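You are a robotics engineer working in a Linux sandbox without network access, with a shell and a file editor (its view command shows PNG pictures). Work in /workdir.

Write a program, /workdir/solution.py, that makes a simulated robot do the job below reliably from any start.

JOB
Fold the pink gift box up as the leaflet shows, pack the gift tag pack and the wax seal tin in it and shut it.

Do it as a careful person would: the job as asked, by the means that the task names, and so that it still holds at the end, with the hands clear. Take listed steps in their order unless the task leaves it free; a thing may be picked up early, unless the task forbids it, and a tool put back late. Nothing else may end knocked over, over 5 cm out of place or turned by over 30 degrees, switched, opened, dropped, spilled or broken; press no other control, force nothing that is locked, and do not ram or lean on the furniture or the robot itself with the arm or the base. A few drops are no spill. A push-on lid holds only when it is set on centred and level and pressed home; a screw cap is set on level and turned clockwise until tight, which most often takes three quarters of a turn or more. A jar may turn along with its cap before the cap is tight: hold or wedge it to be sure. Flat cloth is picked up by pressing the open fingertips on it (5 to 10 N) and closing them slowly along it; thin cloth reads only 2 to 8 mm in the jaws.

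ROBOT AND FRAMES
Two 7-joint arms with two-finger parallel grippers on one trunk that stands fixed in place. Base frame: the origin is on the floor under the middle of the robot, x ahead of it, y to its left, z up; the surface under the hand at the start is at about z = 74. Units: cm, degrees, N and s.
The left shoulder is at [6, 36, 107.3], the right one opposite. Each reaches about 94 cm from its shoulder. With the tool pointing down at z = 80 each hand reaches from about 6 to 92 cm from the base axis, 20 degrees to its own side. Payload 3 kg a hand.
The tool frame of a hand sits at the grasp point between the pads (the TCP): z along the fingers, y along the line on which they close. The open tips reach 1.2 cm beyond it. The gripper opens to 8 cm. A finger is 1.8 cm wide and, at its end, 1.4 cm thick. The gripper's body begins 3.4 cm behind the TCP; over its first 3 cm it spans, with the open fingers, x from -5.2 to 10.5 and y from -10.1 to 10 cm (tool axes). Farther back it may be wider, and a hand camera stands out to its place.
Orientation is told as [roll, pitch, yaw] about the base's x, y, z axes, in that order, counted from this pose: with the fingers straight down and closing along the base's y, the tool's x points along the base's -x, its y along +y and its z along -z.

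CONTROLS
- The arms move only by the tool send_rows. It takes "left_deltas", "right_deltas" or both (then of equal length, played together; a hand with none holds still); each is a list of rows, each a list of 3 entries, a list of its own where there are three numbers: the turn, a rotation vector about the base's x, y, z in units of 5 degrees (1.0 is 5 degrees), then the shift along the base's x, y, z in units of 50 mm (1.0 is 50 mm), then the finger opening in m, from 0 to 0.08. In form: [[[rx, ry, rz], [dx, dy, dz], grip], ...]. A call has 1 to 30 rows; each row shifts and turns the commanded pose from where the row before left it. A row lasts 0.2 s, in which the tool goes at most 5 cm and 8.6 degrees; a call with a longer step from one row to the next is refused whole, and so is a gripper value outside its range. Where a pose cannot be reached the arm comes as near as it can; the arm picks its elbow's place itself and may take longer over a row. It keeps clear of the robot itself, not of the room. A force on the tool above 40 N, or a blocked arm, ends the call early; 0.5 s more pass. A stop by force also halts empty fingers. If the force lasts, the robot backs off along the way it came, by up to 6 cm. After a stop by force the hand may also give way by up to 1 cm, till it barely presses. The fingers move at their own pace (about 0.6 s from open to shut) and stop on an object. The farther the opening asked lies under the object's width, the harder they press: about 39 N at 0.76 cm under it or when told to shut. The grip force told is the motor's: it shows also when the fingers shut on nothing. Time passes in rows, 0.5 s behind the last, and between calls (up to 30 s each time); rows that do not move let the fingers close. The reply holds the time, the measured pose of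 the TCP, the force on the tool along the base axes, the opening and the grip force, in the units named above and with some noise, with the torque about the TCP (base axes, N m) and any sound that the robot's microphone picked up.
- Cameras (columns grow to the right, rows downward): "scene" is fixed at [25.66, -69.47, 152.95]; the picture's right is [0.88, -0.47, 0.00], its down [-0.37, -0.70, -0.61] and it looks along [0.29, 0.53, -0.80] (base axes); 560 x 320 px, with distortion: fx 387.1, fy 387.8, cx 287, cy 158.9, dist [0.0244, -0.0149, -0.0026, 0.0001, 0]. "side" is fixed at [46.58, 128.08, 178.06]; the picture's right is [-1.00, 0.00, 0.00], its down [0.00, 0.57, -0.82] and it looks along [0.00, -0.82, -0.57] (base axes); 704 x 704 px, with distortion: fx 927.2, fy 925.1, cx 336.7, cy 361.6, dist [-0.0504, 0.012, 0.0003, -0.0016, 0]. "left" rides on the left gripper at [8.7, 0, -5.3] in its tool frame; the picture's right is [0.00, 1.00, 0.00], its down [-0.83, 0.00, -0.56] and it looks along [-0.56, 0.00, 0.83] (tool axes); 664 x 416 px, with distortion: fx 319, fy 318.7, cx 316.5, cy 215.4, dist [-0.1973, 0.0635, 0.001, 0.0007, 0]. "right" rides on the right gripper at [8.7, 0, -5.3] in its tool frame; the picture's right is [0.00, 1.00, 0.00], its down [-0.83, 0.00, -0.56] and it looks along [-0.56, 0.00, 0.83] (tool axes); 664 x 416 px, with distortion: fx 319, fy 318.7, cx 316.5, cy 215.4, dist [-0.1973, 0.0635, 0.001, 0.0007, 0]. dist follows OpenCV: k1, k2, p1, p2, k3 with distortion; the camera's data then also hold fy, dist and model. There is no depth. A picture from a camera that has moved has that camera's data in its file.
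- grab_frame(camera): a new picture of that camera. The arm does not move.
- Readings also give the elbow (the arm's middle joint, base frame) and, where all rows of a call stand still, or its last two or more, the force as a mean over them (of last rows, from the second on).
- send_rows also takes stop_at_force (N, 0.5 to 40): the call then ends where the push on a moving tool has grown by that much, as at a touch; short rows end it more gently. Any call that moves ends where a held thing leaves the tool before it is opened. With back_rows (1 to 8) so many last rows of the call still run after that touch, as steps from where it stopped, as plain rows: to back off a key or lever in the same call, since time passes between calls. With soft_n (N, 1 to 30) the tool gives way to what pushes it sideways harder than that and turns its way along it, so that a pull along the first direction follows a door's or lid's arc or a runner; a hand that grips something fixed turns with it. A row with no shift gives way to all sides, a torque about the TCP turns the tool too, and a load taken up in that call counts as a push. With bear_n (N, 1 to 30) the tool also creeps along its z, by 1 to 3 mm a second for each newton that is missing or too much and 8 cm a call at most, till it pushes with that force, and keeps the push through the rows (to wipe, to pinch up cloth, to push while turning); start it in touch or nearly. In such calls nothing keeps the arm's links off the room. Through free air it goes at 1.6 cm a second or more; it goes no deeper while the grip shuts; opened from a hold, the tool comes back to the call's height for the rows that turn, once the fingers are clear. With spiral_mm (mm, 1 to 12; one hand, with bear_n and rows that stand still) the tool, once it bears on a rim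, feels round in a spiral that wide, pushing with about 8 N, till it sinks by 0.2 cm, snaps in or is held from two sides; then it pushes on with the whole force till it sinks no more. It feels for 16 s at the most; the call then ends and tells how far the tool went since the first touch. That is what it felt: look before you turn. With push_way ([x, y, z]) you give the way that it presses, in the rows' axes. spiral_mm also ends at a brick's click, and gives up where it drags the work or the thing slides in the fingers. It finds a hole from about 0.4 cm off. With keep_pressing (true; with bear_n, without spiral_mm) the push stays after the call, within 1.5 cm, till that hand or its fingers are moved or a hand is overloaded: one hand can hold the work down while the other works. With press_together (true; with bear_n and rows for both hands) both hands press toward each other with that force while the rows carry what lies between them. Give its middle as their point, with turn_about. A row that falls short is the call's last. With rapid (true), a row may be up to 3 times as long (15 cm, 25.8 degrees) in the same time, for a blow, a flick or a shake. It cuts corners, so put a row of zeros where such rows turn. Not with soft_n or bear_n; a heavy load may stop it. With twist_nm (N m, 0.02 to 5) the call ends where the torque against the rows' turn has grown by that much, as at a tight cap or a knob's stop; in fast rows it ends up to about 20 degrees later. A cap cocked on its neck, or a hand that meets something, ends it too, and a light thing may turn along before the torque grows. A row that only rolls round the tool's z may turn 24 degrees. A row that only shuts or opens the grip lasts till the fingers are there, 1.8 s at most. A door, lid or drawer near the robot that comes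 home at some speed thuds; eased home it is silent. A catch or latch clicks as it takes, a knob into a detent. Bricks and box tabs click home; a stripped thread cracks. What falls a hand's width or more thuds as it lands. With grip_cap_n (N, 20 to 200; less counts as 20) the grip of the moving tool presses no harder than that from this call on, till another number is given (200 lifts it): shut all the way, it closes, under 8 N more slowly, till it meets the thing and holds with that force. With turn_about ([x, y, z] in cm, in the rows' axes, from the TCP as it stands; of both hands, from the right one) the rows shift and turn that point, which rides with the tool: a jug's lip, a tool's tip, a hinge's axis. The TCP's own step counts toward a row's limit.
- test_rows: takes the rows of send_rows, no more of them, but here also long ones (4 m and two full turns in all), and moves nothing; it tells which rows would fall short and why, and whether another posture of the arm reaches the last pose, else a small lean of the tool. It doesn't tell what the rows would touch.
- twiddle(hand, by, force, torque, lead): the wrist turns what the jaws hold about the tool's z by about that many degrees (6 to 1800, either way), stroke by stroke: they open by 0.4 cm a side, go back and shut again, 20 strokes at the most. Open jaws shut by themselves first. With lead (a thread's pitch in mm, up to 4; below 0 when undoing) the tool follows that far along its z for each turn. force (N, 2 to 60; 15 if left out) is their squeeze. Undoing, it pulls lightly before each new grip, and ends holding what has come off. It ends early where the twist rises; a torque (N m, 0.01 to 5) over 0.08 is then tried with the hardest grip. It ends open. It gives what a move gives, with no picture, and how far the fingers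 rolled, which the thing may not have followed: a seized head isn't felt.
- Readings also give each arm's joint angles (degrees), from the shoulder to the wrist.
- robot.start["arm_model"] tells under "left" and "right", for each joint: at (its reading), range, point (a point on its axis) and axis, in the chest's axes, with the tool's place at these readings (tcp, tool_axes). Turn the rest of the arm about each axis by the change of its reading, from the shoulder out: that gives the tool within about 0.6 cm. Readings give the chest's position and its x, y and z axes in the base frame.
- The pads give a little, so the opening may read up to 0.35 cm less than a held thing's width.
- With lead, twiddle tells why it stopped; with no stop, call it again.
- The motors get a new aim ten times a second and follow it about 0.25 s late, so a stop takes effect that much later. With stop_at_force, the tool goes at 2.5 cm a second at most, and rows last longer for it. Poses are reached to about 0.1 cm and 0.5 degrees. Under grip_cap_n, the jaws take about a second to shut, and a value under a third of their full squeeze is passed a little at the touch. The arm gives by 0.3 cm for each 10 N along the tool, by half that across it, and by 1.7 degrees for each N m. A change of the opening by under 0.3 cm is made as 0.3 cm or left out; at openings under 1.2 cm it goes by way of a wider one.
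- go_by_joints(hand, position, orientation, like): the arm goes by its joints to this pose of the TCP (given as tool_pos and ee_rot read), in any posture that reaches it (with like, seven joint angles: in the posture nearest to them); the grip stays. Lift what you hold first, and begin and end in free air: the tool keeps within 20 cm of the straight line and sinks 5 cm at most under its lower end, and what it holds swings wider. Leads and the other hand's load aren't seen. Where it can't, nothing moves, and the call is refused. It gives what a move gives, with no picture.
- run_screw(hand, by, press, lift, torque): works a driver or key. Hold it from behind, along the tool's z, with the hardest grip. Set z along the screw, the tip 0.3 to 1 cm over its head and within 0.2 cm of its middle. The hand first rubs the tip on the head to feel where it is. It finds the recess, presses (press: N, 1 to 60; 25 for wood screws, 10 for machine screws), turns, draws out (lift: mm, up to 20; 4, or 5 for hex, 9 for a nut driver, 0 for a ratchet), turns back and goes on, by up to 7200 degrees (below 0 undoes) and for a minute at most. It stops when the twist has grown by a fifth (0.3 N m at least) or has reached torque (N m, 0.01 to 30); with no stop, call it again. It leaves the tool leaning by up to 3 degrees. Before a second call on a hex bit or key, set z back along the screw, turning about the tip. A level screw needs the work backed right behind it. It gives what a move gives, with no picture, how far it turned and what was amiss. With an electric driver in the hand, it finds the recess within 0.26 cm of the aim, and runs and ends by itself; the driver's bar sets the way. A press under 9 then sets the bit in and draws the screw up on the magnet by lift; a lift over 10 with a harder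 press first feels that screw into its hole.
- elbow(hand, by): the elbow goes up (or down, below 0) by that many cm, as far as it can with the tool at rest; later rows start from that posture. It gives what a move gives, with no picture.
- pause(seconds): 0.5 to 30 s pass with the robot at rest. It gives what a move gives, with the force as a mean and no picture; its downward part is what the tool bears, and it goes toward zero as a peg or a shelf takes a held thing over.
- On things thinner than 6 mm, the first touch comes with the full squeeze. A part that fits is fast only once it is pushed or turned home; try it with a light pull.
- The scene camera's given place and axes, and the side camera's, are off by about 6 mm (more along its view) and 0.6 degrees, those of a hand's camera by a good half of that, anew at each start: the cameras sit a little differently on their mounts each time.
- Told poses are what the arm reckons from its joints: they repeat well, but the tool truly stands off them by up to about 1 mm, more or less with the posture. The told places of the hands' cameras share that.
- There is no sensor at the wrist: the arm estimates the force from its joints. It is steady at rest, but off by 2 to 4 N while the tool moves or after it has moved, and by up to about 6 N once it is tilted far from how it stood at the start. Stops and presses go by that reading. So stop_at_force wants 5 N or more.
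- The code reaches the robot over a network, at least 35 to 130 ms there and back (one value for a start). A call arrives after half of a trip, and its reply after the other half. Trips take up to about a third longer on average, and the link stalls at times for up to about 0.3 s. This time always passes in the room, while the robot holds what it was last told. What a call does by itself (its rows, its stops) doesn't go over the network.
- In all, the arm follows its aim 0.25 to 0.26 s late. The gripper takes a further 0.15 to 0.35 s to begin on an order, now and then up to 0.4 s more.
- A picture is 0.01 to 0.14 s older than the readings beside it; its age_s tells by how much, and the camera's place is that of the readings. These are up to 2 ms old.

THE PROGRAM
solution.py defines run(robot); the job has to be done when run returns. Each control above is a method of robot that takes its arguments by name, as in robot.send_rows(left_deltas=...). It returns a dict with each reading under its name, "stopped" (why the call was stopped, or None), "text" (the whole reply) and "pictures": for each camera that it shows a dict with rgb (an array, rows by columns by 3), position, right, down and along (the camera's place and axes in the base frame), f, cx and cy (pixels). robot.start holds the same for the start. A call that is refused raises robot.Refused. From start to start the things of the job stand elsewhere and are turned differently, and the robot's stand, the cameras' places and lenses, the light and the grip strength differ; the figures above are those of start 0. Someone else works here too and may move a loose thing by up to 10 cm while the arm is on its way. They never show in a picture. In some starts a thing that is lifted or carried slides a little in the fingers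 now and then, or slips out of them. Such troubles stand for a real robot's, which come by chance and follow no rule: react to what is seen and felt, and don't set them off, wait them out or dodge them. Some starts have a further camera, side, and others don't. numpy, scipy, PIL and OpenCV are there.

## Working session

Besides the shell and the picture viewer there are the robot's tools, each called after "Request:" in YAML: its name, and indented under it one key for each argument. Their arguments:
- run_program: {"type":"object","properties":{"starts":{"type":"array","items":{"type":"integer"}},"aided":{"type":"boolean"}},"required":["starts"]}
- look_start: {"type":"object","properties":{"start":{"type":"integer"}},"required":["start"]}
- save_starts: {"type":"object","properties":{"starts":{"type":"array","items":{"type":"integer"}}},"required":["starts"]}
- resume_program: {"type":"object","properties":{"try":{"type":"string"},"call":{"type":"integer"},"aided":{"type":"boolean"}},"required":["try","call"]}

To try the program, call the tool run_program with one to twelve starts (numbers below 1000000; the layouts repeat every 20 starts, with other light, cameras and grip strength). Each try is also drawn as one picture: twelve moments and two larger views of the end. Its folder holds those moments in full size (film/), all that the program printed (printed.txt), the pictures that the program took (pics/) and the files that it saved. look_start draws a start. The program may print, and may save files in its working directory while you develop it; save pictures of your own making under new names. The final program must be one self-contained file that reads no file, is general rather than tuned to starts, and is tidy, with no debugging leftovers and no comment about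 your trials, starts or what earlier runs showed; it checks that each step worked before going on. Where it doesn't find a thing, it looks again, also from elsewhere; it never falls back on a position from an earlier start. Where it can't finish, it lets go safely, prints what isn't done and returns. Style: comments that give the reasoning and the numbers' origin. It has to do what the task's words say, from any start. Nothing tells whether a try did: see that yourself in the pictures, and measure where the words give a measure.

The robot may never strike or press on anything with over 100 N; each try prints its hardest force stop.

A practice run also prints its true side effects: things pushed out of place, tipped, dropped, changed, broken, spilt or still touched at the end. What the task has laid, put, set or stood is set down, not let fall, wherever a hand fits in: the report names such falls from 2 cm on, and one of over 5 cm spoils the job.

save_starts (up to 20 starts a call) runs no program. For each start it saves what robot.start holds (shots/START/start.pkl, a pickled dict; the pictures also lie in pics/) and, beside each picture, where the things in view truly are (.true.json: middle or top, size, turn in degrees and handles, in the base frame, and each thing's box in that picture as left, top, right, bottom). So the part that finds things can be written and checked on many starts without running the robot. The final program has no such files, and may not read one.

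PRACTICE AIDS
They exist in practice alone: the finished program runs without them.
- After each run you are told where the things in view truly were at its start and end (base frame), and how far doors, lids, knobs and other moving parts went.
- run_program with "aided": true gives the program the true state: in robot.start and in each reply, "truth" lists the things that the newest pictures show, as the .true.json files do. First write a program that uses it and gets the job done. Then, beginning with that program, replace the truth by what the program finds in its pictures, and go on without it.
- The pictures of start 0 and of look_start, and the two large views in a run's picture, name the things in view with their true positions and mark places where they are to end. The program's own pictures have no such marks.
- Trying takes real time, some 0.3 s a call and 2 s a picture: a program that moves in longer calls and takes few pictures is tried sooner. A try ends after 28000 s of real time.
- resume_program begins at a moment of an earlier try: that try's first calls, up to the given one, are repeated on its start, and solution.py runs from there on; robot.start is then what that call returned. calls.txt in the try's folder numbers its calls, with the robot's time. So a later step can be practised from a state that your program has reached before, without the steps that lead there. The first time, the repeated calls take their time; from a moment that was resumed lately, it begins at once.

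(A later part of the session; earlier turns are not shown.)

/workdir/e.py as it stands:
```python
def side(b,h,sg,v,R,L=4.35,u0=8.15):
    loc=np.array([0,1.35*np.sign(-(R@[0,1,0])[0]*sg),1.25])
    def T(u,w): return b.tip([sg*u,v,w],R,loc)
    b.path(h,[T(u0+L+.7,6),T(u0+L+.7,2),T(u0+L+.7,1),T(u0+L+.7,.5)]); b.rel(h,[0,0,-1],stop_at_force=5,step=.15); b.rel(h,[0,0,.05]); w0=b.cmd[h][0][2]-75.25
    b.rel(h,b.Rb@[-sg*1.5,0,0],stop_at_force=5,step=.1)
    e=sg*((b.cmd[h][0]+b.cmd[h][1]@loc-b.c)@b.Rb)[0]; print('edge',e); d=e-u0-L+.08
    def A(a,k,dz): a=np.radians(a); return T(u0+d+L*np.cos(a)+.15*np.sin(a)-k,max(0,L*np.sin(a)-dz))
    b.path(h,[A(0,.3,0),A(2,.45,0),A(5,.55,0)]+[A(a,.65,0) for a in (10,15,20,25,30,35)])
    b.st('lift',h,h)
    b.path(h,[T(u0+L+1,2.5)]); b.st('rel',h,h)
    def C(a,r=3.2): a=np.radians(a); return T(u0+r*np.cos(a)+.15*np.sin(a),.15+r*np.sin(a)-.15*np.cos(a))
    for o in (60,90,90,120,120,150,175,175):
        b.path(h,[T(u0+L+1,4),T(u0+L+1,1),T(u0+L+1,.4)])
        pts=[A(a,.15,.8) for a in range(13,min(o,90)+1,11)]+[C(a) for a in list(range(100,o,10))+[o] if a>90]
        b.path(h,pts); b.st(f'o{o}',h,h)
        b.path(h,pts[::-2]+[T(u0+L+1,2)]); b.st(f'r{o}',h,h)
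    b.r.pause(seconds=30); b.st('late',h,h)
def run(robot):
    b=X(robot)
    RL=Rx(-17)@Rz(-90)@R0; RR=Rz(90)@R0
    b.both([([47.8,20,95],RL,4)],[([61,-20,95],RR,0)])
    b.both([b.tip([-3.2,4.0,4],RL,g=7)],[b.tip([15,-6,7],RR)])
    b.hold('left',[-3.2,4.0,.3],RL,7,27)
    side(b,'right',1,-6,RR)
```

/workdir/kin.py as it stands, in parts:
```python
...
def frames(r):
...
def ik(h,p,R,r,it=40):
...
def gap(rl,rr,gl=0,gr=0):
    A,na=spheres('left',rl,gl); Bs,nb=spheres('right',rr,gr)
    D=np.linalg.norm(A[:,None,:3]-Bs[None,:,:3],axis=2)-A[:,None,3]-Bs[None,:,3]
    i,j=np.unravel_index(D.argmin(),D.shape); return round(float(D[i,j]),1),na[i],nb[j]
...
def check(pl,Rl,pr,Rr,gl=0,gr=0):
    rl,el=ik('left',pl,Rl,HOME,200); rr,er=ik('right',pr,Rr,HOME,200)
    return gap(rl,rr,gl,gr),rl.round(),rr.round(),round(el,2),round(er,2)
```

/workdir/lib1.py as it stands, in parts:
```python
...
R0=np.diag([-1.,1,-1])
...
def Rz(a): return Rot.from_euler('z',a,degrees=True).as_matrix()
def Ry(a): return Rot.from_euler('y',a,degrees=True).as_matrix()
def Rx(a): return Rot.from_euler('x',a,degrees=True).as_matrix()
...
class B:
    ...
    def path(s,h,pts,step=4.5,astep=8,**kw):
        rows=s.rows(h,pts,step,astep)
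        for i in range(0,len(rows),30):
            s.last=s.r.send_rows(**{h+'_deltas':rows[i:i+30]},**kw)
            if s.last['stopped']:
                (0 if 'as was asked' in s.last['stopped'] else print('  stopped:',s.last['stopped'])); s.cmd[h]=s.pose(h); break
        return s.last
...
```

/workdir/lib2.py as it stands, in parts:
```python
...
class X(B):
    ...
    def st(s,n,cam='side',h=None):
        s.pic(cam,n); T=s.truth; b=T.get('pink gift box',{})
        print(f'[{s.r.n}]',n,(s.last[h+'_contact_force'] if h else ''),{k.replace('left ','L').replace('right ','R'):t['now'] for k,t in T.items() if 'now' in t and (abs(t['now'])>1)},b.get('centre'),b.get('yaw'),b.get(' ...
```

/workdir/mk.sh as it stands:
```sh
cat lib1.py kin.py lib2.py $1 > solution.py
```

Request:
run_program:
  starts: [4]
  aided: true

```text
start 4: the program ran to its end; ended at 99 s after 54 calls; force stops 0; side effects: gift box is still touched; picture: runs/014_start4/film.png
truly, at the start (base frame, cm): pink gift box middle [47.8, -7.8, 74.1], turned -180.0 degrees; gift tag pack middle [37.2, 15.1, 74.8], turned -24.0 degrees; pink gift box inside top [47.8, -8.0, 74.3], turned -180.0 degrees; wax seal tin middle [51.5, 15.2, 74.8], turned -75.0 degrees; pink gift box back wall middle [47.8, -17.6, 74.1], turned to -0.0 degrees (shut 90.0, open 0.0); pink gift box lid middle [47.9, -26.9, 74.1], turned to 0.0 degrees (shut 90.0, open 0.0); pink gift box left back ear middle [58.1, -17.5, 74.1], turned to 0.0 degrees (shut 90.0, open 0.0); pink gift box left lid wing middle [57.2, -27.1, 74.1], turned to 0.0 degrees (shut 90.0, open 0.0); pink gift box right back ear middle [37.5, -17.6, 74.1], turned to 0.0 degrees (shut 90.0, open 0.0); pink gift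 box right lid wing middle [38.6, -27.3, 74.1], turned to 0.0 degrees (shut 90.0, open 0.0); pink gift box lid flap middle [48.0, -35.8, 74.1], turned to 0.0 degrees (shut 90.0, open 0.0); pink gift box left side middle [58.1, -7.7, 74.1], turned to 0.0 degrees (shut 90.0, open 0.0); pink gift box right side middle [37.4, -7.9, 74.1], turned to 0.0 degrees (shut 90.0, open 0.0); pink gift box front wall middle [47.7, 2.0, 74.1], turned to -0.0 degrees (shut 90.0, open 0.0); pink gift box left front ear middle [58.0, 2.3, 74.1], turned to -0.0 degrees (shut 90.0, open 0.0); pink gift box wall top middle [47.7, 4.5, 74.1], turned to -0.0 degrees (shut 90.0, open 0.0)
truly, at the end (base frame, cm): pink gift box middle [47.8, -7.9, 74.1], turned 180.0 degrees; gift tag pack middle [37.2, 15.1, 74.8], turned -24.0 degrees; pink gift box inside top [47.8, -8.1, 74.3], turned 180.0 degrees; wax seal tin middle [51.5, 15.2, 74.8], turned -75.0 degrees; pink gift box left back ear middle [57.4, -17.3, 76.2], turned to -31.1 degrees (shut 90.0, open 0.0); pink gift box front wall middle [47.8, 1.9, 74.2], turned to 0.1 degrees (shut 90.0, open 0.0); pink gift box right side middle [37.5, -7.9, 74.2], turned to 0.1 degrees (shut 90.0, open 0.0); pink gift box left side middle [56.2, -7.9, 76.3], turned to 84.3 degrees (shut 90.0, open 0.0); pink gift box wall top middle [47.9, 4.4, 74.2], turned to -0.0 degrees (shut 90.0, open 0.0); pink gift box right front ear middle [37.6, 2.1, 74.2], turned to 0.1 degrees (shut 90.0, open 0.0); pink gift box inner wall middle [47.9, 6.8, 74.2], turned to -0.0 degrees (shut 90.0, open 0.0); pink gift box left front ear middle [57.6, 1.7, 76.1], turned to -31.1 degrees (shut 90.0, open 0.0); pink gift box back wall middle [47.8, -17.8, 74.2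], turned to 0.1 degrees (shut 90.0, open 0.0); pink gift box left lid wing middle [57.2, -27.3, 74.2], turned to -0.0 degrees (shut 90.0, open 0.0); pink gift box right back ear middle [37.5, -17.7, 74.2], turned to 0.2 degrees (shut 90.0, open 0.0); pink gift box lid middle [47.8, -27.1, 74.2], turned to -0.1 degrees (shut 90.0, open 0.0)
truly, parts that move: pink gift box back wall turns from 90 (shut) to 0 (open) degrees: -0 at the start, -0 to 0.2 on the way, 0.1 at the end; pink gift box lid turns from 90 (shut) to 0 (open) degrees: 0 at the start, -0.1 to 0 on the way, -0.1 at the end; pink gift box left back ear turns from 90 (shut) to 0 (open) degrees: 0 at the start, -43 to 0 on the way, -31.1 at the end; pink gift box left lid wing turns from 90 (shut) to 0 (open) degrees: 0 at the start, 0 to 0 on the way, -0 at the end; pink gift box right back ear turns from 90 (shut) to 0 (open) degrees: 0 at the start, 0 to 0.2 on the way, 0.2 at the end; pink gift box right lid wing turns from 90 (shut) to 0 (open) degrees: 0 at the start, 0 to 0 on the way, 0 at the end; pink gift box lid flap turns from 90 (shut) to 0 (open) degrees: 0 at the start, 0 to 0 on the way, 0 at the end; pink gift box left side turns from 90 (shut) to 0 (open) degrees: 0 at the start, 0 to 151.4 on the way, 84.3 at the end
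edge 12.388328124009261
[10] lift [7.6, -4.4, -1.7] {'Lside': 37.2} [47.7, -7.9, 74.1] 180.0 0
[12] rel [-1.5, -1.8, 0.1] {'Lside': 13.3} [47.7, -7.9, 74.1] 180.0 0
[15] o60 [5.4, -1.5, -1.2] {'Lside': 53.2} [47.7, -7.9, 74.1] 180.0 0
[17] r60 [-0.1, -0.3, 0.7] {'Lside': 19.1} [47.7, -7.9, 74.1] 180.0 0
[20] o90 [5.8, -1.0, -1.5] {'Lside': 90.0} [47.7, -7.9, 74.1] 180.0 0
[22] r90 [-0.2, 2.2, -1.3] {'Lside': 44.0} [47.8, -7.9, 74.1] 180.0 0
[25] o90 [5.6, -0.4, 0.3] {'Lside': 90.5} [47.8, -7.9, 74.1] 180.0 0
[27] r90 [-1.2, 0.2, -1.3] {'Lside': 46.3} [47.8, -7.9, 74.1] 180.0 0
[30] o120 [3.7, 0.3, 5.5] {'Lside': 113.9} [47.8, -7.9, 74.1] 180.0 0
[32] r120 [-0.4, -0.4, -2.6] {'Lside': 56.9} [47.8, -7.9, 74.1] 180.0 0
[35] o120 [4.8, -1.5, 6.3] {'Lside': 113.5} [47.8, -7.9, 74.1] 180.0 0
[37] r120 [-1.5, -2.2, -0.9] {'Lside': 59.9} [47.8, -7.9, 74.1] 180.0 0
[40] o150 [3.5, -0.4, 8.3] {'Lback ear': -4.9, 'Lside': 137.5, 'Lfront ear': -5.0} [47.8, -7.9, 74.1] 180.0 0
[42] r150 [0.1, -1.6, -2.3] {'Lside': 70.4} [47.8, -7.9, 74.1] 180.0 0
[45] o175 [0.2, -3.6, 28.8] {'Lback ear': -25.7, 'Lside': 146.7, 'Lfront ear': -25.7} [47.8, -7.9, 74.1] 180.0 0
[47] r175 [0.8, -0.3, -0.6] {'Lback ear': -16.0, 'Lside': 78.9, 'Lfront ear': -16.0} [47.8, -7.9, 74.1] 180.0 0
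[50] o175 [0.1, -5.3, 25.2] {'Lback ear': -43.0, 'Lside': 151.4, 'Lfront ear': -43.1} [47.8, -7.9, 74.1] 180.0 0
[52] r175 [-1.5, -0.6, -2.5] {'Lback ear': -31.1, 'Lside': 84.3, 'Lfront ear': -31.1} [47.8, -7.9, 74.1] 180.0 0
[54] late [-1.5, -0.6, -2.5] {'Lback ear': -31.1, 'Lside': 84.3, 'Lfront ear': -31.1} [47.8, -7.9, 74.1] 180.0 0
```

```bash
cd /workdir && python - <<'EOF'
s=open('e.py').read()
a=s.index("    for o in (60"); z=s.index("def run(")
s=s[:a]+'''    for o,t in ((90,0),(90,0),(90,0),(90,0),(90,30),(90,120),(90,0),(135,0),(135,30),(135,120)):
        b.path(h,[T(u0+L+1,4),T(u0+L+1,1),T(u0+L+1,.4)])
        pts=[A(a,.15,.8) for a in range(13,min(o,90)+1,11)]+[C(a) for a in list(range(100,o,10))+[o] if a>90]
        b.path(h,pts)
        for i in range(t//30): b.last=b.r.pause(seconds=30); print(b.last[h+'_contact_force'])
        b.st(f'o{o} {t}',h,h)
        b.path(h,pts[::-2]+[T(u0+L+1,2)]); b.st(f'r{o}',h,h)
    b.r.pause(seconds=30); b.st('late',h,h)
'''+s[z:]
open('e.py','w').write(s)
EOF
sh mk.sh e.py
```

```text
(no output)
```

Request:
resume_program:
  try: "014_start4"
  call: 0
  aided: true

```text
refused: call: 1 to 54 in that try
```

Request:
run_program:
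  starts: [4]
  aided: true

```text
start 4: the program ran to its end; ended at 412 s after 74 calls; force stops 0; side effects: gift box is still touched; picture: runs/015_start4/film.png
truly, at the start (base frame, cm): pink gift box middle [47.8, -7.8, 74.1], turned -180.0 degrees; gift tag pack middle [37.2, 15.1, 74.8], turned -24.0 degrees; pink gift box inside top [47.8, -8.0, 74.3], turned -180.0 degrees; wax seal tin middle [51.5, 15.2, 74.8], turned -75.0 degrees; pink gift box back wall middle [47.8, -17.6, 74.1], turned to -0.0 degrees (shut 90.0, open 0.0); pink gift box lid middle [47.9, -26.9, 74.1], turned to 0.0 degrees (shut 90.0, open 0.0); pink gift box left back ear middle [58.1, -17.5, 74.1], turned to 0.0 degrees (shut 90.0, open 0.0); pink gift box left lid wing middle [57.2, -27.1, 74.1], turned to 0.0 degrees (shut 90.0, open 0.0); pink gift box right back ear middle [37.5, -17.6, 74.1], turned to 0.0 degrees (shut 90.0, open 0.0); pink gift box right lid wing middle [38.6, -27.3, 74.1], turned to 0.0 degrees (shut 90.0, open 0.0); pink gift box lid flap middle [48.0, -35.8, 74.1], turned to 0.0 degrees (shut 90.0, open 0.0); pink gift box left side middle [58.1, -7.7, 74.1], turned to 0.0 degrees (shut 90.0, open 0.0); pink gift box right side middle [37.4, -7.9, 74.1], turned to 0.0 degrees (shut 90.0, open 0.0); pink gift box front wall middle [47.7, 2.0, 74.1], turned to -0.0 degrees (shut 90.0, open 0.0); pink gift box left front ear middle [58.0, 2.3, 74.1], turned to -0.0 degrees (shut 90.0, open 0.0); pink gift box wall top middle [47.7, 4.5, 74.1], turned to -0.0 degrees (shut 90.0, open 0.0)
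truly, at the end (base frame, cm): pink gift box middle [47.8, -8.0, 74.1], turned 180.0 degrees; gift tag pack middle [37.2, 15.1, 74.8], turned -24.0 degrees; pink gift box inside top [47.8, -8.2, 74.3], turned 180.0 degrees; wax seal tin middle [51.5, 15.2, 74.8], turned -75.0 degrees; pink gift box front wall middle [47.9, 1.8, 74.2], turned to 0.1 degrees (shut 90.0, open 0.0); pink gift box left back ear middle [56.4, -17.8, 76.2], turned to 0.0 degrees (shut 90.0, open 0.0); pink gift box left side middle [56.4, -8.1, 76.3], turned to 77.8 degrees (shut 90.0, open 0.0); pink gift box right side middle [37.5, -7.9, 74.2], turned to 0.2 degrees (shut 90.0, open 0.0); pink gift box wall top middle [47.9, 4.3, 74.2], turned to -0.0 degrees (shut 90.0, open 0.0); pink gift box right front ear middle [37.6, 2.1, 74.2], turned to 0.1 degrees (shut 90.0, open 0.0); pink gift box inner wall middle [47.9, 6.8, 74.2], turned to -0.0 degrees (shut 90.0, open 0.0); pink gift box left front ear middle [56.5, 2.0, 76.2], turned to 0.0 degrees (shut 90.0, open 0.0); pink gift box back wall middle [47.7, -17.8, 74.1], turned to 0.0 degrees (shut 90.0, open 0.0); pink gift box left lid wing middle [57.0, -27.5, 74.2], turned to -0.0 degrees (shut 90.0, open 0.0); pink gift box right back ear middle [37.5, -17.7, 74.2], turned to 0.1 degrees (shut 90.0, open 0.0); pink gift box lid middle [47.7, -27.1, 74.2], turned to -0.0 degrees (shut 90.0, open 0.0)
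truly, parts that move: pink gift box back wall turns from 90 (shut) to 0 (open) degrees: -0 at the start, -0 to 0.1 on the way, 0 at the end; pink gift box lid turns from 90 (shut) to 0 (open) degrees: 0 at the start, -0.1 to 0 on the way, -0 at the end; pink gift box left back ear turns from 90 (shut) to 0 (open) degrees: 0 at the start, 0 to 0 on the way, 0 at the end; pink gift box left lid wing turns from 90 (shut) to 0 (open) degrees: 0 at the start, 0 to 0 on the way, -0 at the end; pink gift box right back ear turns from 90 (shut) to 0 (open) degrees: 0 at the start, 0 to 0.1 on the way, 0.1 at the end; pink gift box right lid wing turns from 90 (shut) to 0 (open) degrees: 0 at the start, 0 to 0 on the way, 0 at the end; pink gift box lid flap turns from 90 (shut) to 0 (open) degrees: 0 at the start, 0 to 0 on the way, 0 at the end; pink gift box left side turns from 90 (shut) to 0 (open) degrees: 0 at the start, 0 to 130.9 on the way, 77.8 at the end
edge 12.348539983488035
[10] lift [8.1, -4.6, -0.7] {'Lside': 36.7} [47.7, -7.9, 74.1] 180.0 0
[12] rel [-0.8, 0.6, -1.0] {'Lside': 12.7} [47.7, -7.9, 74.1] 180.0 0
[15] o90 0 [3.8, -1.0, 1.6] {'Lside': 87.9} [47.7, -7.9, 74.1] 180.0 0
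[17] r90 [-1.3, -1.7, 0.6] {'Lside': 43.0} [47.7, -7.9, 74.1] 180.0 0
[20] o90 0 [4.8, -0.4, -0.5] {'Lside': 89.1} [47.7, -7.9, 74.1] 180.0 0
[22] r90 [-0.5, 1.0, -1.4] {'Lside': 45.6} [47.7, -7.9, 74.1] 180.0 0
[25] o90 0 [3.8, -2.0, -1.1] {'Lside': 89.2} [47.7, -7.9, 74.1] 180.0 0
[27] r90 [0.5, -0.7, 0.5] {'Lside': 47.3} [47.8, -7.9, 74.1] 180.0 0
[30] o90 0 [3.9, 1.4, 1.1] {'Lside': 89.7} [47.8, -7.9, 74.1] 180.0 0
[32] r90 [-1.0, -0.1, -1.0] {'Lside': 48.6} [47.8, -7.9, 74.1] 180.0 0
[3.5, -1.1, 0.7]
[36] o90 30 [3.5, -1.1, 0.7] {'Lside': 90.6} [47.8, -7.9, 74.1] 180.0 0
[38] r90 [-0.1, 0.0, -1.5] {'Lside': 52.6} [47.8, -7.9, 74.1] 180.0 0
[6.9, -0.3, 0.0]
[6.6, -0.2, -0.4]
[6.9, -0.3, -0.4]
[6.7, -0.3, -0.8]
[45] o90 120 [6.7, -0.3, -0.8] {'Lside': 90.6} [47.8, -8.0, 74.1] 180.0 0
[47] r90 [0.2, 0.2, -2.6] {'Lside': 52.7} [47.8, -8.0, 74.1] 180.0 0
[50] o90 0 [5.1, -3.1, -0.2] {'Lside': 90.2} [47.8, -8.0, 74.1] 180.0 0
[52] r90 [-0.4, -0.7, -0.8] {'Lside': 52.7} [47.8, -8.0, 74.1] 180.0 0
[55] o135 0 [1.4, -0.5, 6.6] {'Lside': 127.5} [47.8, -8.0, 74.1] 180.0 0
[57] r135 [-2.4, -0.9, -0.9] {'Lside': 64.9} [47.8, -8.0, 74.1] 180.0 0
[1.6, 0.3, 3.8]
[61] o135 30 [1.6, 0.3, 3.8] {'Lside': 129.3} [47.8, -8.0, 74.1] 180.0 0
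[63] r135 [-1.2, -1.4, -0.2] {'Lside': 76.7} [47.8, -8.0, 74.1] 180.0 0
[3.6, 1.0, 1.6]
[3.9, 0.9, 1.3]
[4.0, 1.0, 1.2]
[4.0, 0.6, 1.1]
[70] o135 120 [4.0, 0.6, 1.1] {'Lside': 130.9} [47.8, -8.0, 74.1] 180.0 0
[72] r135 [-1.3, -2.3, 1.7] {'Lside': 77.8} [47.8, -8.0, 74.1] 180.0 0
[74] late [-1.3, -2.3, 1.7] {'Lside': 77.8} [47.8, -8.0, 74.1] 180.0 0
```

```bash
cd /workdir && pip list 2>/dev/null | head -30; python - <<'EOF'
import pickle,cv2,numpy as np,sys
sys.path.insert(0,'.')
from vis import *
for k in range(7):
    p=pickle.load(open(f'runs/002_start4/top{k}.pkl','rb')); print(k,np.round(p['position'],1),np.round(p['along'],2))
EOF
tail -3 runs/014_start4/joints.txt
```

```text
0 [ 47.7 -14.1 112. ] [ 0.01  0.   -1.  ]
1 [47.7  2.  94.2] [-0. -0. -1.]
2 [ 47.7 -14.1  94.1] [ 0.  0. -1.]
3 [ 47.7 -29.   94.1] [ 0.01 -0.01 -1.  ]
4 [55.9  0.1 87. ] [-0.  0. -1.]
5 [ 56.  -16.1  87. ] [ 0.  0. -1.]
6 [ 55.8 -31.2  87. ] [ 0.01 -0.   -1.  ]
49 send_rows [33.0, 34.7, 14.3, 128.4, 36.1, 7.0, -81.5] [17.9, 30.4, 5.9, 128.7, -8.5, 21.5, -59.2] (0.8, (5, 7), (5, 7))
51 send_rows [33.1, 34.6, 14.2, 128.5, 36.1, 7.0, -81.5] [15.1, 38.0, 6.4, 112.3, -8.2, 30.3, -63.1] (4.9, (6, 2), (5, 7))
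53 pause [33.0, 34.6, 14.2, 128.4, 36.1, 7.0, -81.5] [15.1, 38.0, 6.4, 112.3, -8.2, 30.2, -63.1] (4.9, (6, 2), (5, 7))
```

View /workdir/runs/014_start4/film.png

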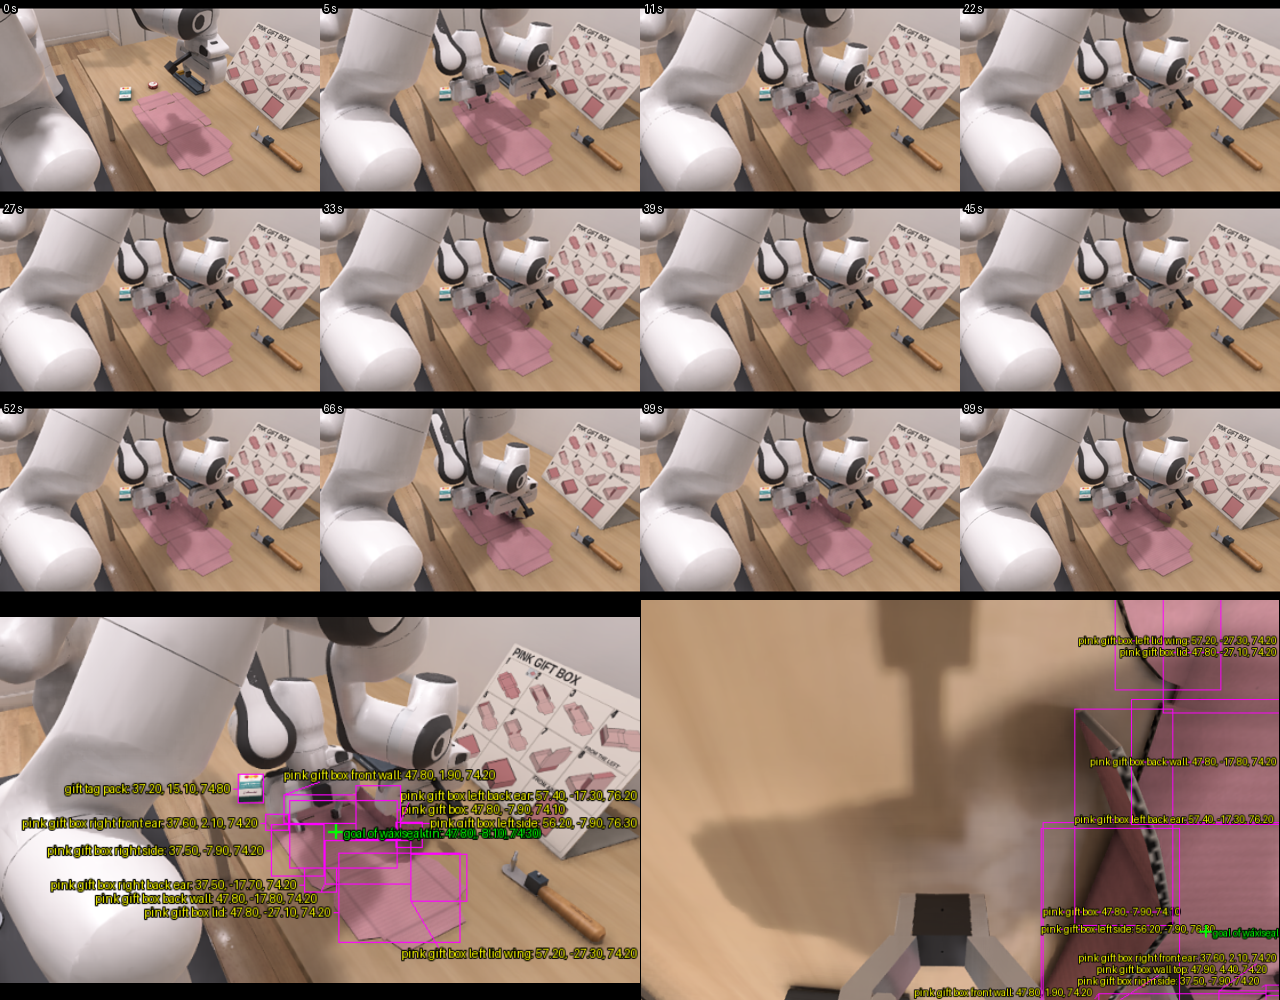

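```bash
cd /workdir && cat > tmp/g1.py <<'EOF'
import sys; sys.path.insert(0,'/workdir')
from kin import *
exec(open('/workdir/lib1.py').read().split('class B')[0])
C=np.array([43,3,74.])
def P(u,v,h,R,loc=(0,0,1.25)): return C+[u,v,h]-R@np.array(loc)
RL=Rz(-90)@R0; RR=Rz(90)@R0
def ck(name,l,r):
    g,ql,qr,el,er=check(P(*l[:3],l[3]),l[3],P(*r[:3],r[3]),r[3],l[4],r[4]); print(name,g,el,er)
print('sides')
for lean,ly in ((8,0),(8,10),(8,-10),(15,0)):
  for sg in (1,-1):
    for uw,hw in ((14.5,0),(7,2.6)):
      ck(f'lean{lean} ly{ly} sg{sg} uw{uw}',(-sg*2.2,4.2,.3,Ry(ly)@Rx(-lean)@RL,7),(sg*uw,-6.3,hw,RR,0))
print('sides, worker open')
for sg in (1,-1):
    ck(f'sg{sg}',(-sg*2.2,4.2,.3,Rx(-8)@RL,7),(sg*11,-6.3,2.6,RR,8))
    ck(f'sg{sg} worker leaning',(-sg*2.2,4.2,.3,Rx(-8)@RL,7),(sg*7,-6.3,2.6,Rx(10)@RR,0))
print('front ears')
for sg in (1,-1):
    for v in (11,5):
      ck(f'sg{sg} v{v}',(sg*9,v,2.4,RL,4.5),(-sg*0,-4.5,.3,Rx(8)@RR,7))
      ck(f'sg{sg} v{v} lean',(sg*9,v,2.4,Rx(-10)@RL,4.5),(-sg*0,-4.5,.3,Rx(8)@RR,7))
print('front wall')
for yaw in (0,-180):
  for t in (0,20):
    for uw,uh in ((0,0),(2.5,-2.5),(-2.5,2.5)):
      ck(f'yaw{yaw} t{t} u{uw}',(uw,6.8,4.6,Rx(-t)@Rz(yaw)@R0,4),(uh,-4.5,.3,Rx(8)@RR,7))
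print('wings')
for sg in (1,-1):
  for vh,vw in ((-15,-23.5),(-16,-23),(-15,-21)):
    ck(f'sg{sg} {vh} {vw}',(-sg*2.5,vh,.3,Rx(-7)@RL,7),(sg*10.3,vw,2.6,RR,0))
print('squeeze')
for lean in (20,35):
    ck(f'{lean} L near',(-8.8,-3,10,Ry(-lean)@R0,0),(8.8,-3,10,Ry(lean)@Rz(180)@R0,0))
    ck(f'{lean} R near',(8.8,-3,10,Ry(lean)@Rz(-180)@R0,0),(-8.8,-3,10,Ry(-lean)@R0,0))
    ck(f'{lean} L near y',(-9,-3,10,Ry(-lean)@RL,0),(9,-3,10,Ry(lean)@RR,0))
    ck(f'{lean} R near y',(9,-3,10,Ry(lean)@RL,0),(-9,-3,10,Ry(-lean)@RR,0))
EOF
python tmp/g1.py
```

```text
sides
lean8 ly0 sg1 uw14.5 (4.1, (6, 2), (5, 7)) 0.0 0.02
lean8 ly0 sg1 uw7 (2.7, (5, 7), (5, 7)) 0.0 0.0
lean8 ly0 sg-1 uw14.5 (1.4, (5, 7), (6, 3)) 0.0 0.0
lean8 ly0 sg-1 uw7 (0.1, (5, 7), (6, 2)) 0.0 0.0
lean8 ly10 sg1 uw14.5 (2.8, (5, 7), (5, 5)) 0.0 0.02
lean8 ly10 sg1 uw7 (-1.3, (5, 7), (5, 7)) 0.0 0.0
lean8 ly10 sg-1 uw14.5 (3.5, (5, 7), (6, 3)) 0.0 0.0
lean8 ly10 sg-1 uw7 (-1.0, (5, 7), (6, 2)) 0.0 0.0
lean8 ly-10 sg1 uw14.5 (5.8, (6, 2), (5, 7)) 0.0 0.02
lean8 ly-10 sg1 uw7 (3.4, (8, 0), (8, 14)) 0.0 0.0
lean8 ly-10 sg-1 uw14.5 (5.9, (8, 15), (8, 7)) 0.0 0.0
lean8 ly-10 sg-1 uw7 (3.2, (8, 15), (8, 0)) 0.0 0.0
lean15 ly0 sg1 uw14.5 (0.9, (5, 7), (5, 5)) 0.0 0.02
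lean15 ly0 sg1 uw7 (-3.3, (5, 7), (5, 7)) 0.0 0.0
lean15 ly0 sg-1 uw14.5 (2.2, (5, 7), (6, 3)) 0.0 0.0
lean15 ly0 sg-1 uw7 (-2.2, (5, 7), (6, 2)) 0.0 0.0
sides, worker open
sg1 (3.9, (6, 3), (5, 7)) 0.0 0.0
sg1 worker leaning (3.0, (5, 7), (5, 7)) 0.0 0.01
sg-1 (0.1, (5, 7), (6, 2)) 0.0 0.02
sg-1 worker leaning (2.3, (5, 7), (5, 7)) 0.0 0.01
front ears
sg1 v11 (7.3, (5, 7), (5, 7)) 0.0 0.0
sg1 v11 lean (6.0, (5, 7), (6, 3)) 0.0 0.0
sg1 v5 (2.3, (8, 6), (8, 14)) 0.0 0.0
sg1 v5 lean (1.8, (5, 7), (6, 3)) 0.0 0.0
sg-1 v11 (7.3, (6, 2), (5, 7)) 0.02 0.0
sg-1 v11 lean (0.2, (5, 7), (5, 7)) 0.0 0.0
sg-1 v5 (1.5, (6, 2), (5, 7)) 0.01 0.0
sg-1 v5 lean (-1.6, (5, 7), (5, 5)) 0.02 0.0
front wall
yaw0 t0 u0 (-2.4, (8, 6), (8, 15)) 0.0 0.0
yaw0 t0 u2.5 (0.1, (8, 6), (8, 8)) 0.0 0.0
yaw0 t0 u-2.5 (0.1, (8, 6), (8, 12)) 0.0 0.0
yaw0 t20 u0 (1.1, (8, 6), (8, 15)) 0.0 0.0
yaw0 t20 u2.5 (2.8, (8, 6), (7, 0)) 0.01 0.0
yaw0 t20 u-2.5 (1.9, (5, 7), (5, 7)) 0.0 0.0
yaw-180 t0 u0 (-2.4, (8, 0), (8, 15)) 0.01 0.0
yaw-180 t0 u2.5 (0.1, (8, 0), (8, 8)) 0.01 0.0
yaw-180 t0 u-2.5 (0.1, (8, 0), (8, 12)) 0.0 0.0
yaw-180 t20 u0 (1.1, (8, 0), (8, 15)) 0.0 0.0
yaw-180 t20 u2.5 (2.8, (8, 0), (7, 0)) 0.02 0.0
yaw-180 t20 u-2.5 (1.8, (5, 7), (5, 5)) 0.64 0.0
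wings
sg1 -15 -23.5 (-1.7, (6, 3), (5, 7)) 0.0 0.0
sg1 -16 -23 (-3.1, (6, 3), (5, 7)) 0.01 0.0
sg1 -15 -21 (-3.7, (6, 3), (5, 7)) 0.0 0.0
sg-1 -15 -23.5 (2.8, (8, 15), (8, 0)) 0.0 0.01
sg-1 -16 -23 (1.7, (8, 15), (8, 0)) 0.0 0.01
sg-1 -15 -21 (1.0, (5, 7), (6, 2)) 0.0 0.01
squeeze
20 L near (9.9, (6, 1), (5, 5)) 0.0 0.01
20 R near (9.9, (5, 5), (6, 1)) 0.01 0.0
20 L near y (2.7, (8, 0), (8, 6)) 0.0 0.0
20 R near y (2.7, (8, 6), (8, 0)) 0.0 0.0
35 L near (14.8, (8, 14), (8, 14)) 5.55 0.0
35 R near (14.8, (8, 14), (8, 14)) 0.0 5.55
35 L near y (7.9, (8, 0), (8, 6)) 0.0 0.01
35 R near y (7.9, (8, 6), (8, 0)) 0.01 0.0
```

```bash
cd /workdir && cat > tmp/g2.py <<'EOF'
import sys; sys.path.insert(0,'/workdir')
exec(open('/workdir/tmp/g1.py').read().split("print('sides')")[0])
def ck(name,l,r):
    out=[]
    for q3 in (5,25,45,65):
        ql,el=ik('left',P(*l[:3],l[3]),l[3],[10-q3*.8,20,q3,130,0,30,12],200); qr,er=ik('right',P(*r[:3],r[3]),r[3],[10-q3*.8,20,q3,130,0,30,12],200)
        out.append(gap(ql,qr,l[4],r[4]))
    print(name,out,frames(qr)[3][:3,3].round(),ql.round())
    out=[]
    for q3 in (-15,-35,-55):
        ql,el=ik('left',P(*l[:3],l[3]),l[3],[10-q3*.8,20,q3,130,0,30,12],200); qr,er=ik('right',P(*r[:3],r[3]),r[3],[10-q3*.8,20,q3,130,0,30,12],200)
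        out.append(gap(ql,qr,l[4],r[4]))
    print('     ',out,frames(qr)[3][:3,3].round(),ql.round())
for sg in (1,-1):
    for uw,hw in ((14.5,0),(7,2.6)):
      ck(f'sg{sg} uw{uw}',(-sg*2.2,4.2,.3,Rx(-8)@RL,7),(sg*uw,-6.3,hw,RR,0))
    ck(f'wing sg{sg}',(-sg*2.5,-15,.3,Rx(-7)@RL,7),(sg*10.3,-23,2.6,RR,0))
    ck(f'ear sg{sg} ',(sg*9,5,2.4,RL,4.5),(-sg*0,-4.5,.3,Rx(8)@RR,7))
EOF
python tmp/g2.py; cat runs/012_start4/joints.txt | cut -c1-140 | tail -12
```

```text
sg1 uw14.5 [(4.4, (6, 2), (5, 7)), (6.5, (8, 0), (8, 6)), (6.5, (8, 0), (8, 6)), (6.5, (8, 0), (8, 6))] [ 37. -39. 118.] [-24.  44.  48. 139. -76.  24.  -1.]
      [(1.9, (6, 2), (5, 7)), (0.1, (6, 4), (5, 5)), (-1.9, (5, 3), (5, 1))] [ 21. -12. 123.] [  77.   31.  -29.  139.   72.   20. -108.]
sg1 uw7 [(3.3, (8, 15), (8, 6)), (3.3, (8, 15), (8, 6)), (3.3, (8, 15), (8, 6)), (3.3, (8, 15), (8, 6))] [ 34. -39. 123.] [-24.  44.  48. 139. -76.  24.  -1.]
      [(-2.2, (5, 7), (5, 7)), (-4.4, (5, 7), (5, 7)), (-4.3, (5, 7), (5, 6))] [ 17. -13. 128.] [  77.   31.  -29.  139.   72.   20. -108.]
wing sg1 [(-1.7, (6, 3), (5, 7)), (1.3, (6, 3), (5, 7)), (2.4, (8, 15), (8, 6)), (2.4, (8, 15), (8, 6))] [ 30. -49. 126.] [  0.  58.  51. 114. -68.  38.   4.]
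      [(-4.1, (6, 3), (5, 7)), (-4.5, (6, 3), (5, 7)), (-3.4, (6, 3), (5, 7))] [ 22. -19. 130.] [ 88.  44. -32. 115.  56.  30. -75.]
ear sg1  [(2.3, (8, 6), (8, 14)), (2.3, (8, 6), (8, 14)), (2.3, (8, 6), (8, 14)), (2.3, (8, 6), (8, 14))] [ 34. -39. 124.] [-26.  51.  55. 123. -65.  44. -17.]
      [(-0.9, (5, 7), (5, 7)), (-2.8, (5, 7), (6, 3)), (-4.6, (5, 7), (6, 3))] [ 15. -13. 129.] [ 71.  37. -36. 125.  44.  31. -89.]
sg-1 uw14.5 [(2.5, (5, 7), (6, 3)), (6.5, (8, 6), (8, 0)), (6.5, (8, 6), (8, 0)), (6.5, (8, 6), (8, 0))] [ 30. -33. 129.] [-27.  48.  50. 133. -73.  29.  -8.]
      [(0.1, (5, 7), (6, 3)), (0.6, (5, 7), (6, 3)), (1.3, (5, 5), (6, 4))] [  9. -15. 132.] [  73.   34.  -30.  134.   67.   24. -106.]
sg-1 uw7 [(1.7, (5, 7), (6, 2)), (3.3, (8, 15), (8, 0)), (3.3, (8, 15), (8, 0)), (3.3, (8, 15), (8, 0))] [ 30. -36. 129.] [-27.  48.  50. 133. -73.  29.  -8.]
      [(-3.1, (5, 7), (6, 2)), (-4.9, (5, 7), (6, 2)), (-5.6, (5, 5), (6, 4))] [ 11. -16. 132.] [  73.   34.  -30.  134.   67.   24. -106.]
wing sg-1 [(2.4, (8, 15), (8, 0)), (2.4, (8, 15), (8, 0)), (2.4, (8, 15), (8, 0)), (2.4, (8, 15), (8, 0))] [ 23. -39. 135.] [ -1.  61.  52. 108. -67.  42.  -3.]
      [(-0.1, (5, 7), (6, 2)), (-2.7, (5, 7), (6, 2)), (-4.5, (5, 1), (5, 3))] [ 14. -23. 136.] [ 83.  48. -33. 109.  55.  34. -77.]
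ear sg-1  [(2.3, (8, 0), (8, 14)), (2.3, (8, 0), (8, 14)), (2.3, (8, 0), (8, 14)), (2.3, (8, 0), (8, 14))] [ 34. -39. 124.] [-20.  32.  52. 148. -69.  27.   4.]
      [(-2.2, (6, 2), (5, 7)), (-4.9, (6, 2), (5, 7)), (-5.8, (6, 2), (5, 7))] [ 15. -13. 129.] [ 89.  22. -33. 151.  51.  16. -82.]
8 send_rows [34.1, 34.8, 13.4, 127.9, 35.6, 7.2, -80.2] [16.0, 39.6, 5.5, 113.6, -7.2, 27.2, -63.9] (3.9, (6, 2), (5, 7))
9 send_rows [34.0, 34.8, 13.5, 127.8, 35.5, 7.3, -80.4] [15.8, 34.5, 6.1, 117.7, -7.0, 28.0, -63.4] (4.1, (6, 2), (5, 7))
11 send_rows [34.0, 34.8, 13.5, 127.8, 35.5, 7.3, -80.4] [15.5, 39.7, 5.7, 112.6, -7.5, 28.0, -63.9] (4.2, (6, 2), (5, 7))
13 send_rows [34.0, 34.8, 13.5, 127.8, 35.5, 7.2, -80.4] [16.2, 30.4, 6.7, 124.0, -7.5, 25.8, -61.8] (3.0, (5, 7), (5, 7))
15 send_rows [34.0, 34.8, 13.5, 127.8, 35.5, 7.2, -80.4] [16.2, 31.2, 6.6, 123.8, -7.6, 25.3, -61.7] (3.0, (5, 7), (5, 7))
17 send_rows [33.9, 34.9, 13.6, 127.8, 35.6, 7.2, -80.4] [15.4, 33.5, 6.6, 119.3, -7.6, 27.5, -62.7] (4.2, (6, 2), (5, 7))
19 send_rows [33.9, 34.9, 13.6, 127.8, 35.6, 7.1, -80.4] [16.0, 31.2, 6.7, 123.8, -7.9, 25.3, -61.6] (3.1, (5, 7), (5, 7))
20 pause [33.9, 34.9, 13.6, 127.8, 35.6, 7.1, -80.3] [16.0, 31.2, 6.7, 123.8, -7.9, 25.3, -61.6] (3.1, (5, 7), (5, 7))
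21 send_rows [33.9, 34.9, 13.6, 127.8, 35.6, 7.1, -80.3] [15.3, 33.4, 6.8, 119.3, -7.7, 27.6, -62.6] (4.1, (6, 2), (5, 7))
23 send_rows [33.9, 34.9, 13.7, 127.8, 35.6, 7.1, -80.3] [16.2, 30.2, 6.9, 125.9, -8.2, 24.2, -60.8] (2.2, (5, 7), (5, 7))
25 send_rows [33.9, 34.9, 13.6, 127.7, 35.6, 7.1, -80.3] [15.0, 33.5, 7.1, 119.2, -8.0, 27.8, -62.4] (4.1, (6, 2), (5, 7))
27 send_rows [33.9, 34.9, 13.7, 127.8, 35.6, 7.0, -80.3] [13.9, 26.9, 8.5, 120.8, -6.9, 32.6, -63.1] (5.4, (6, 4), (5, 7))
```

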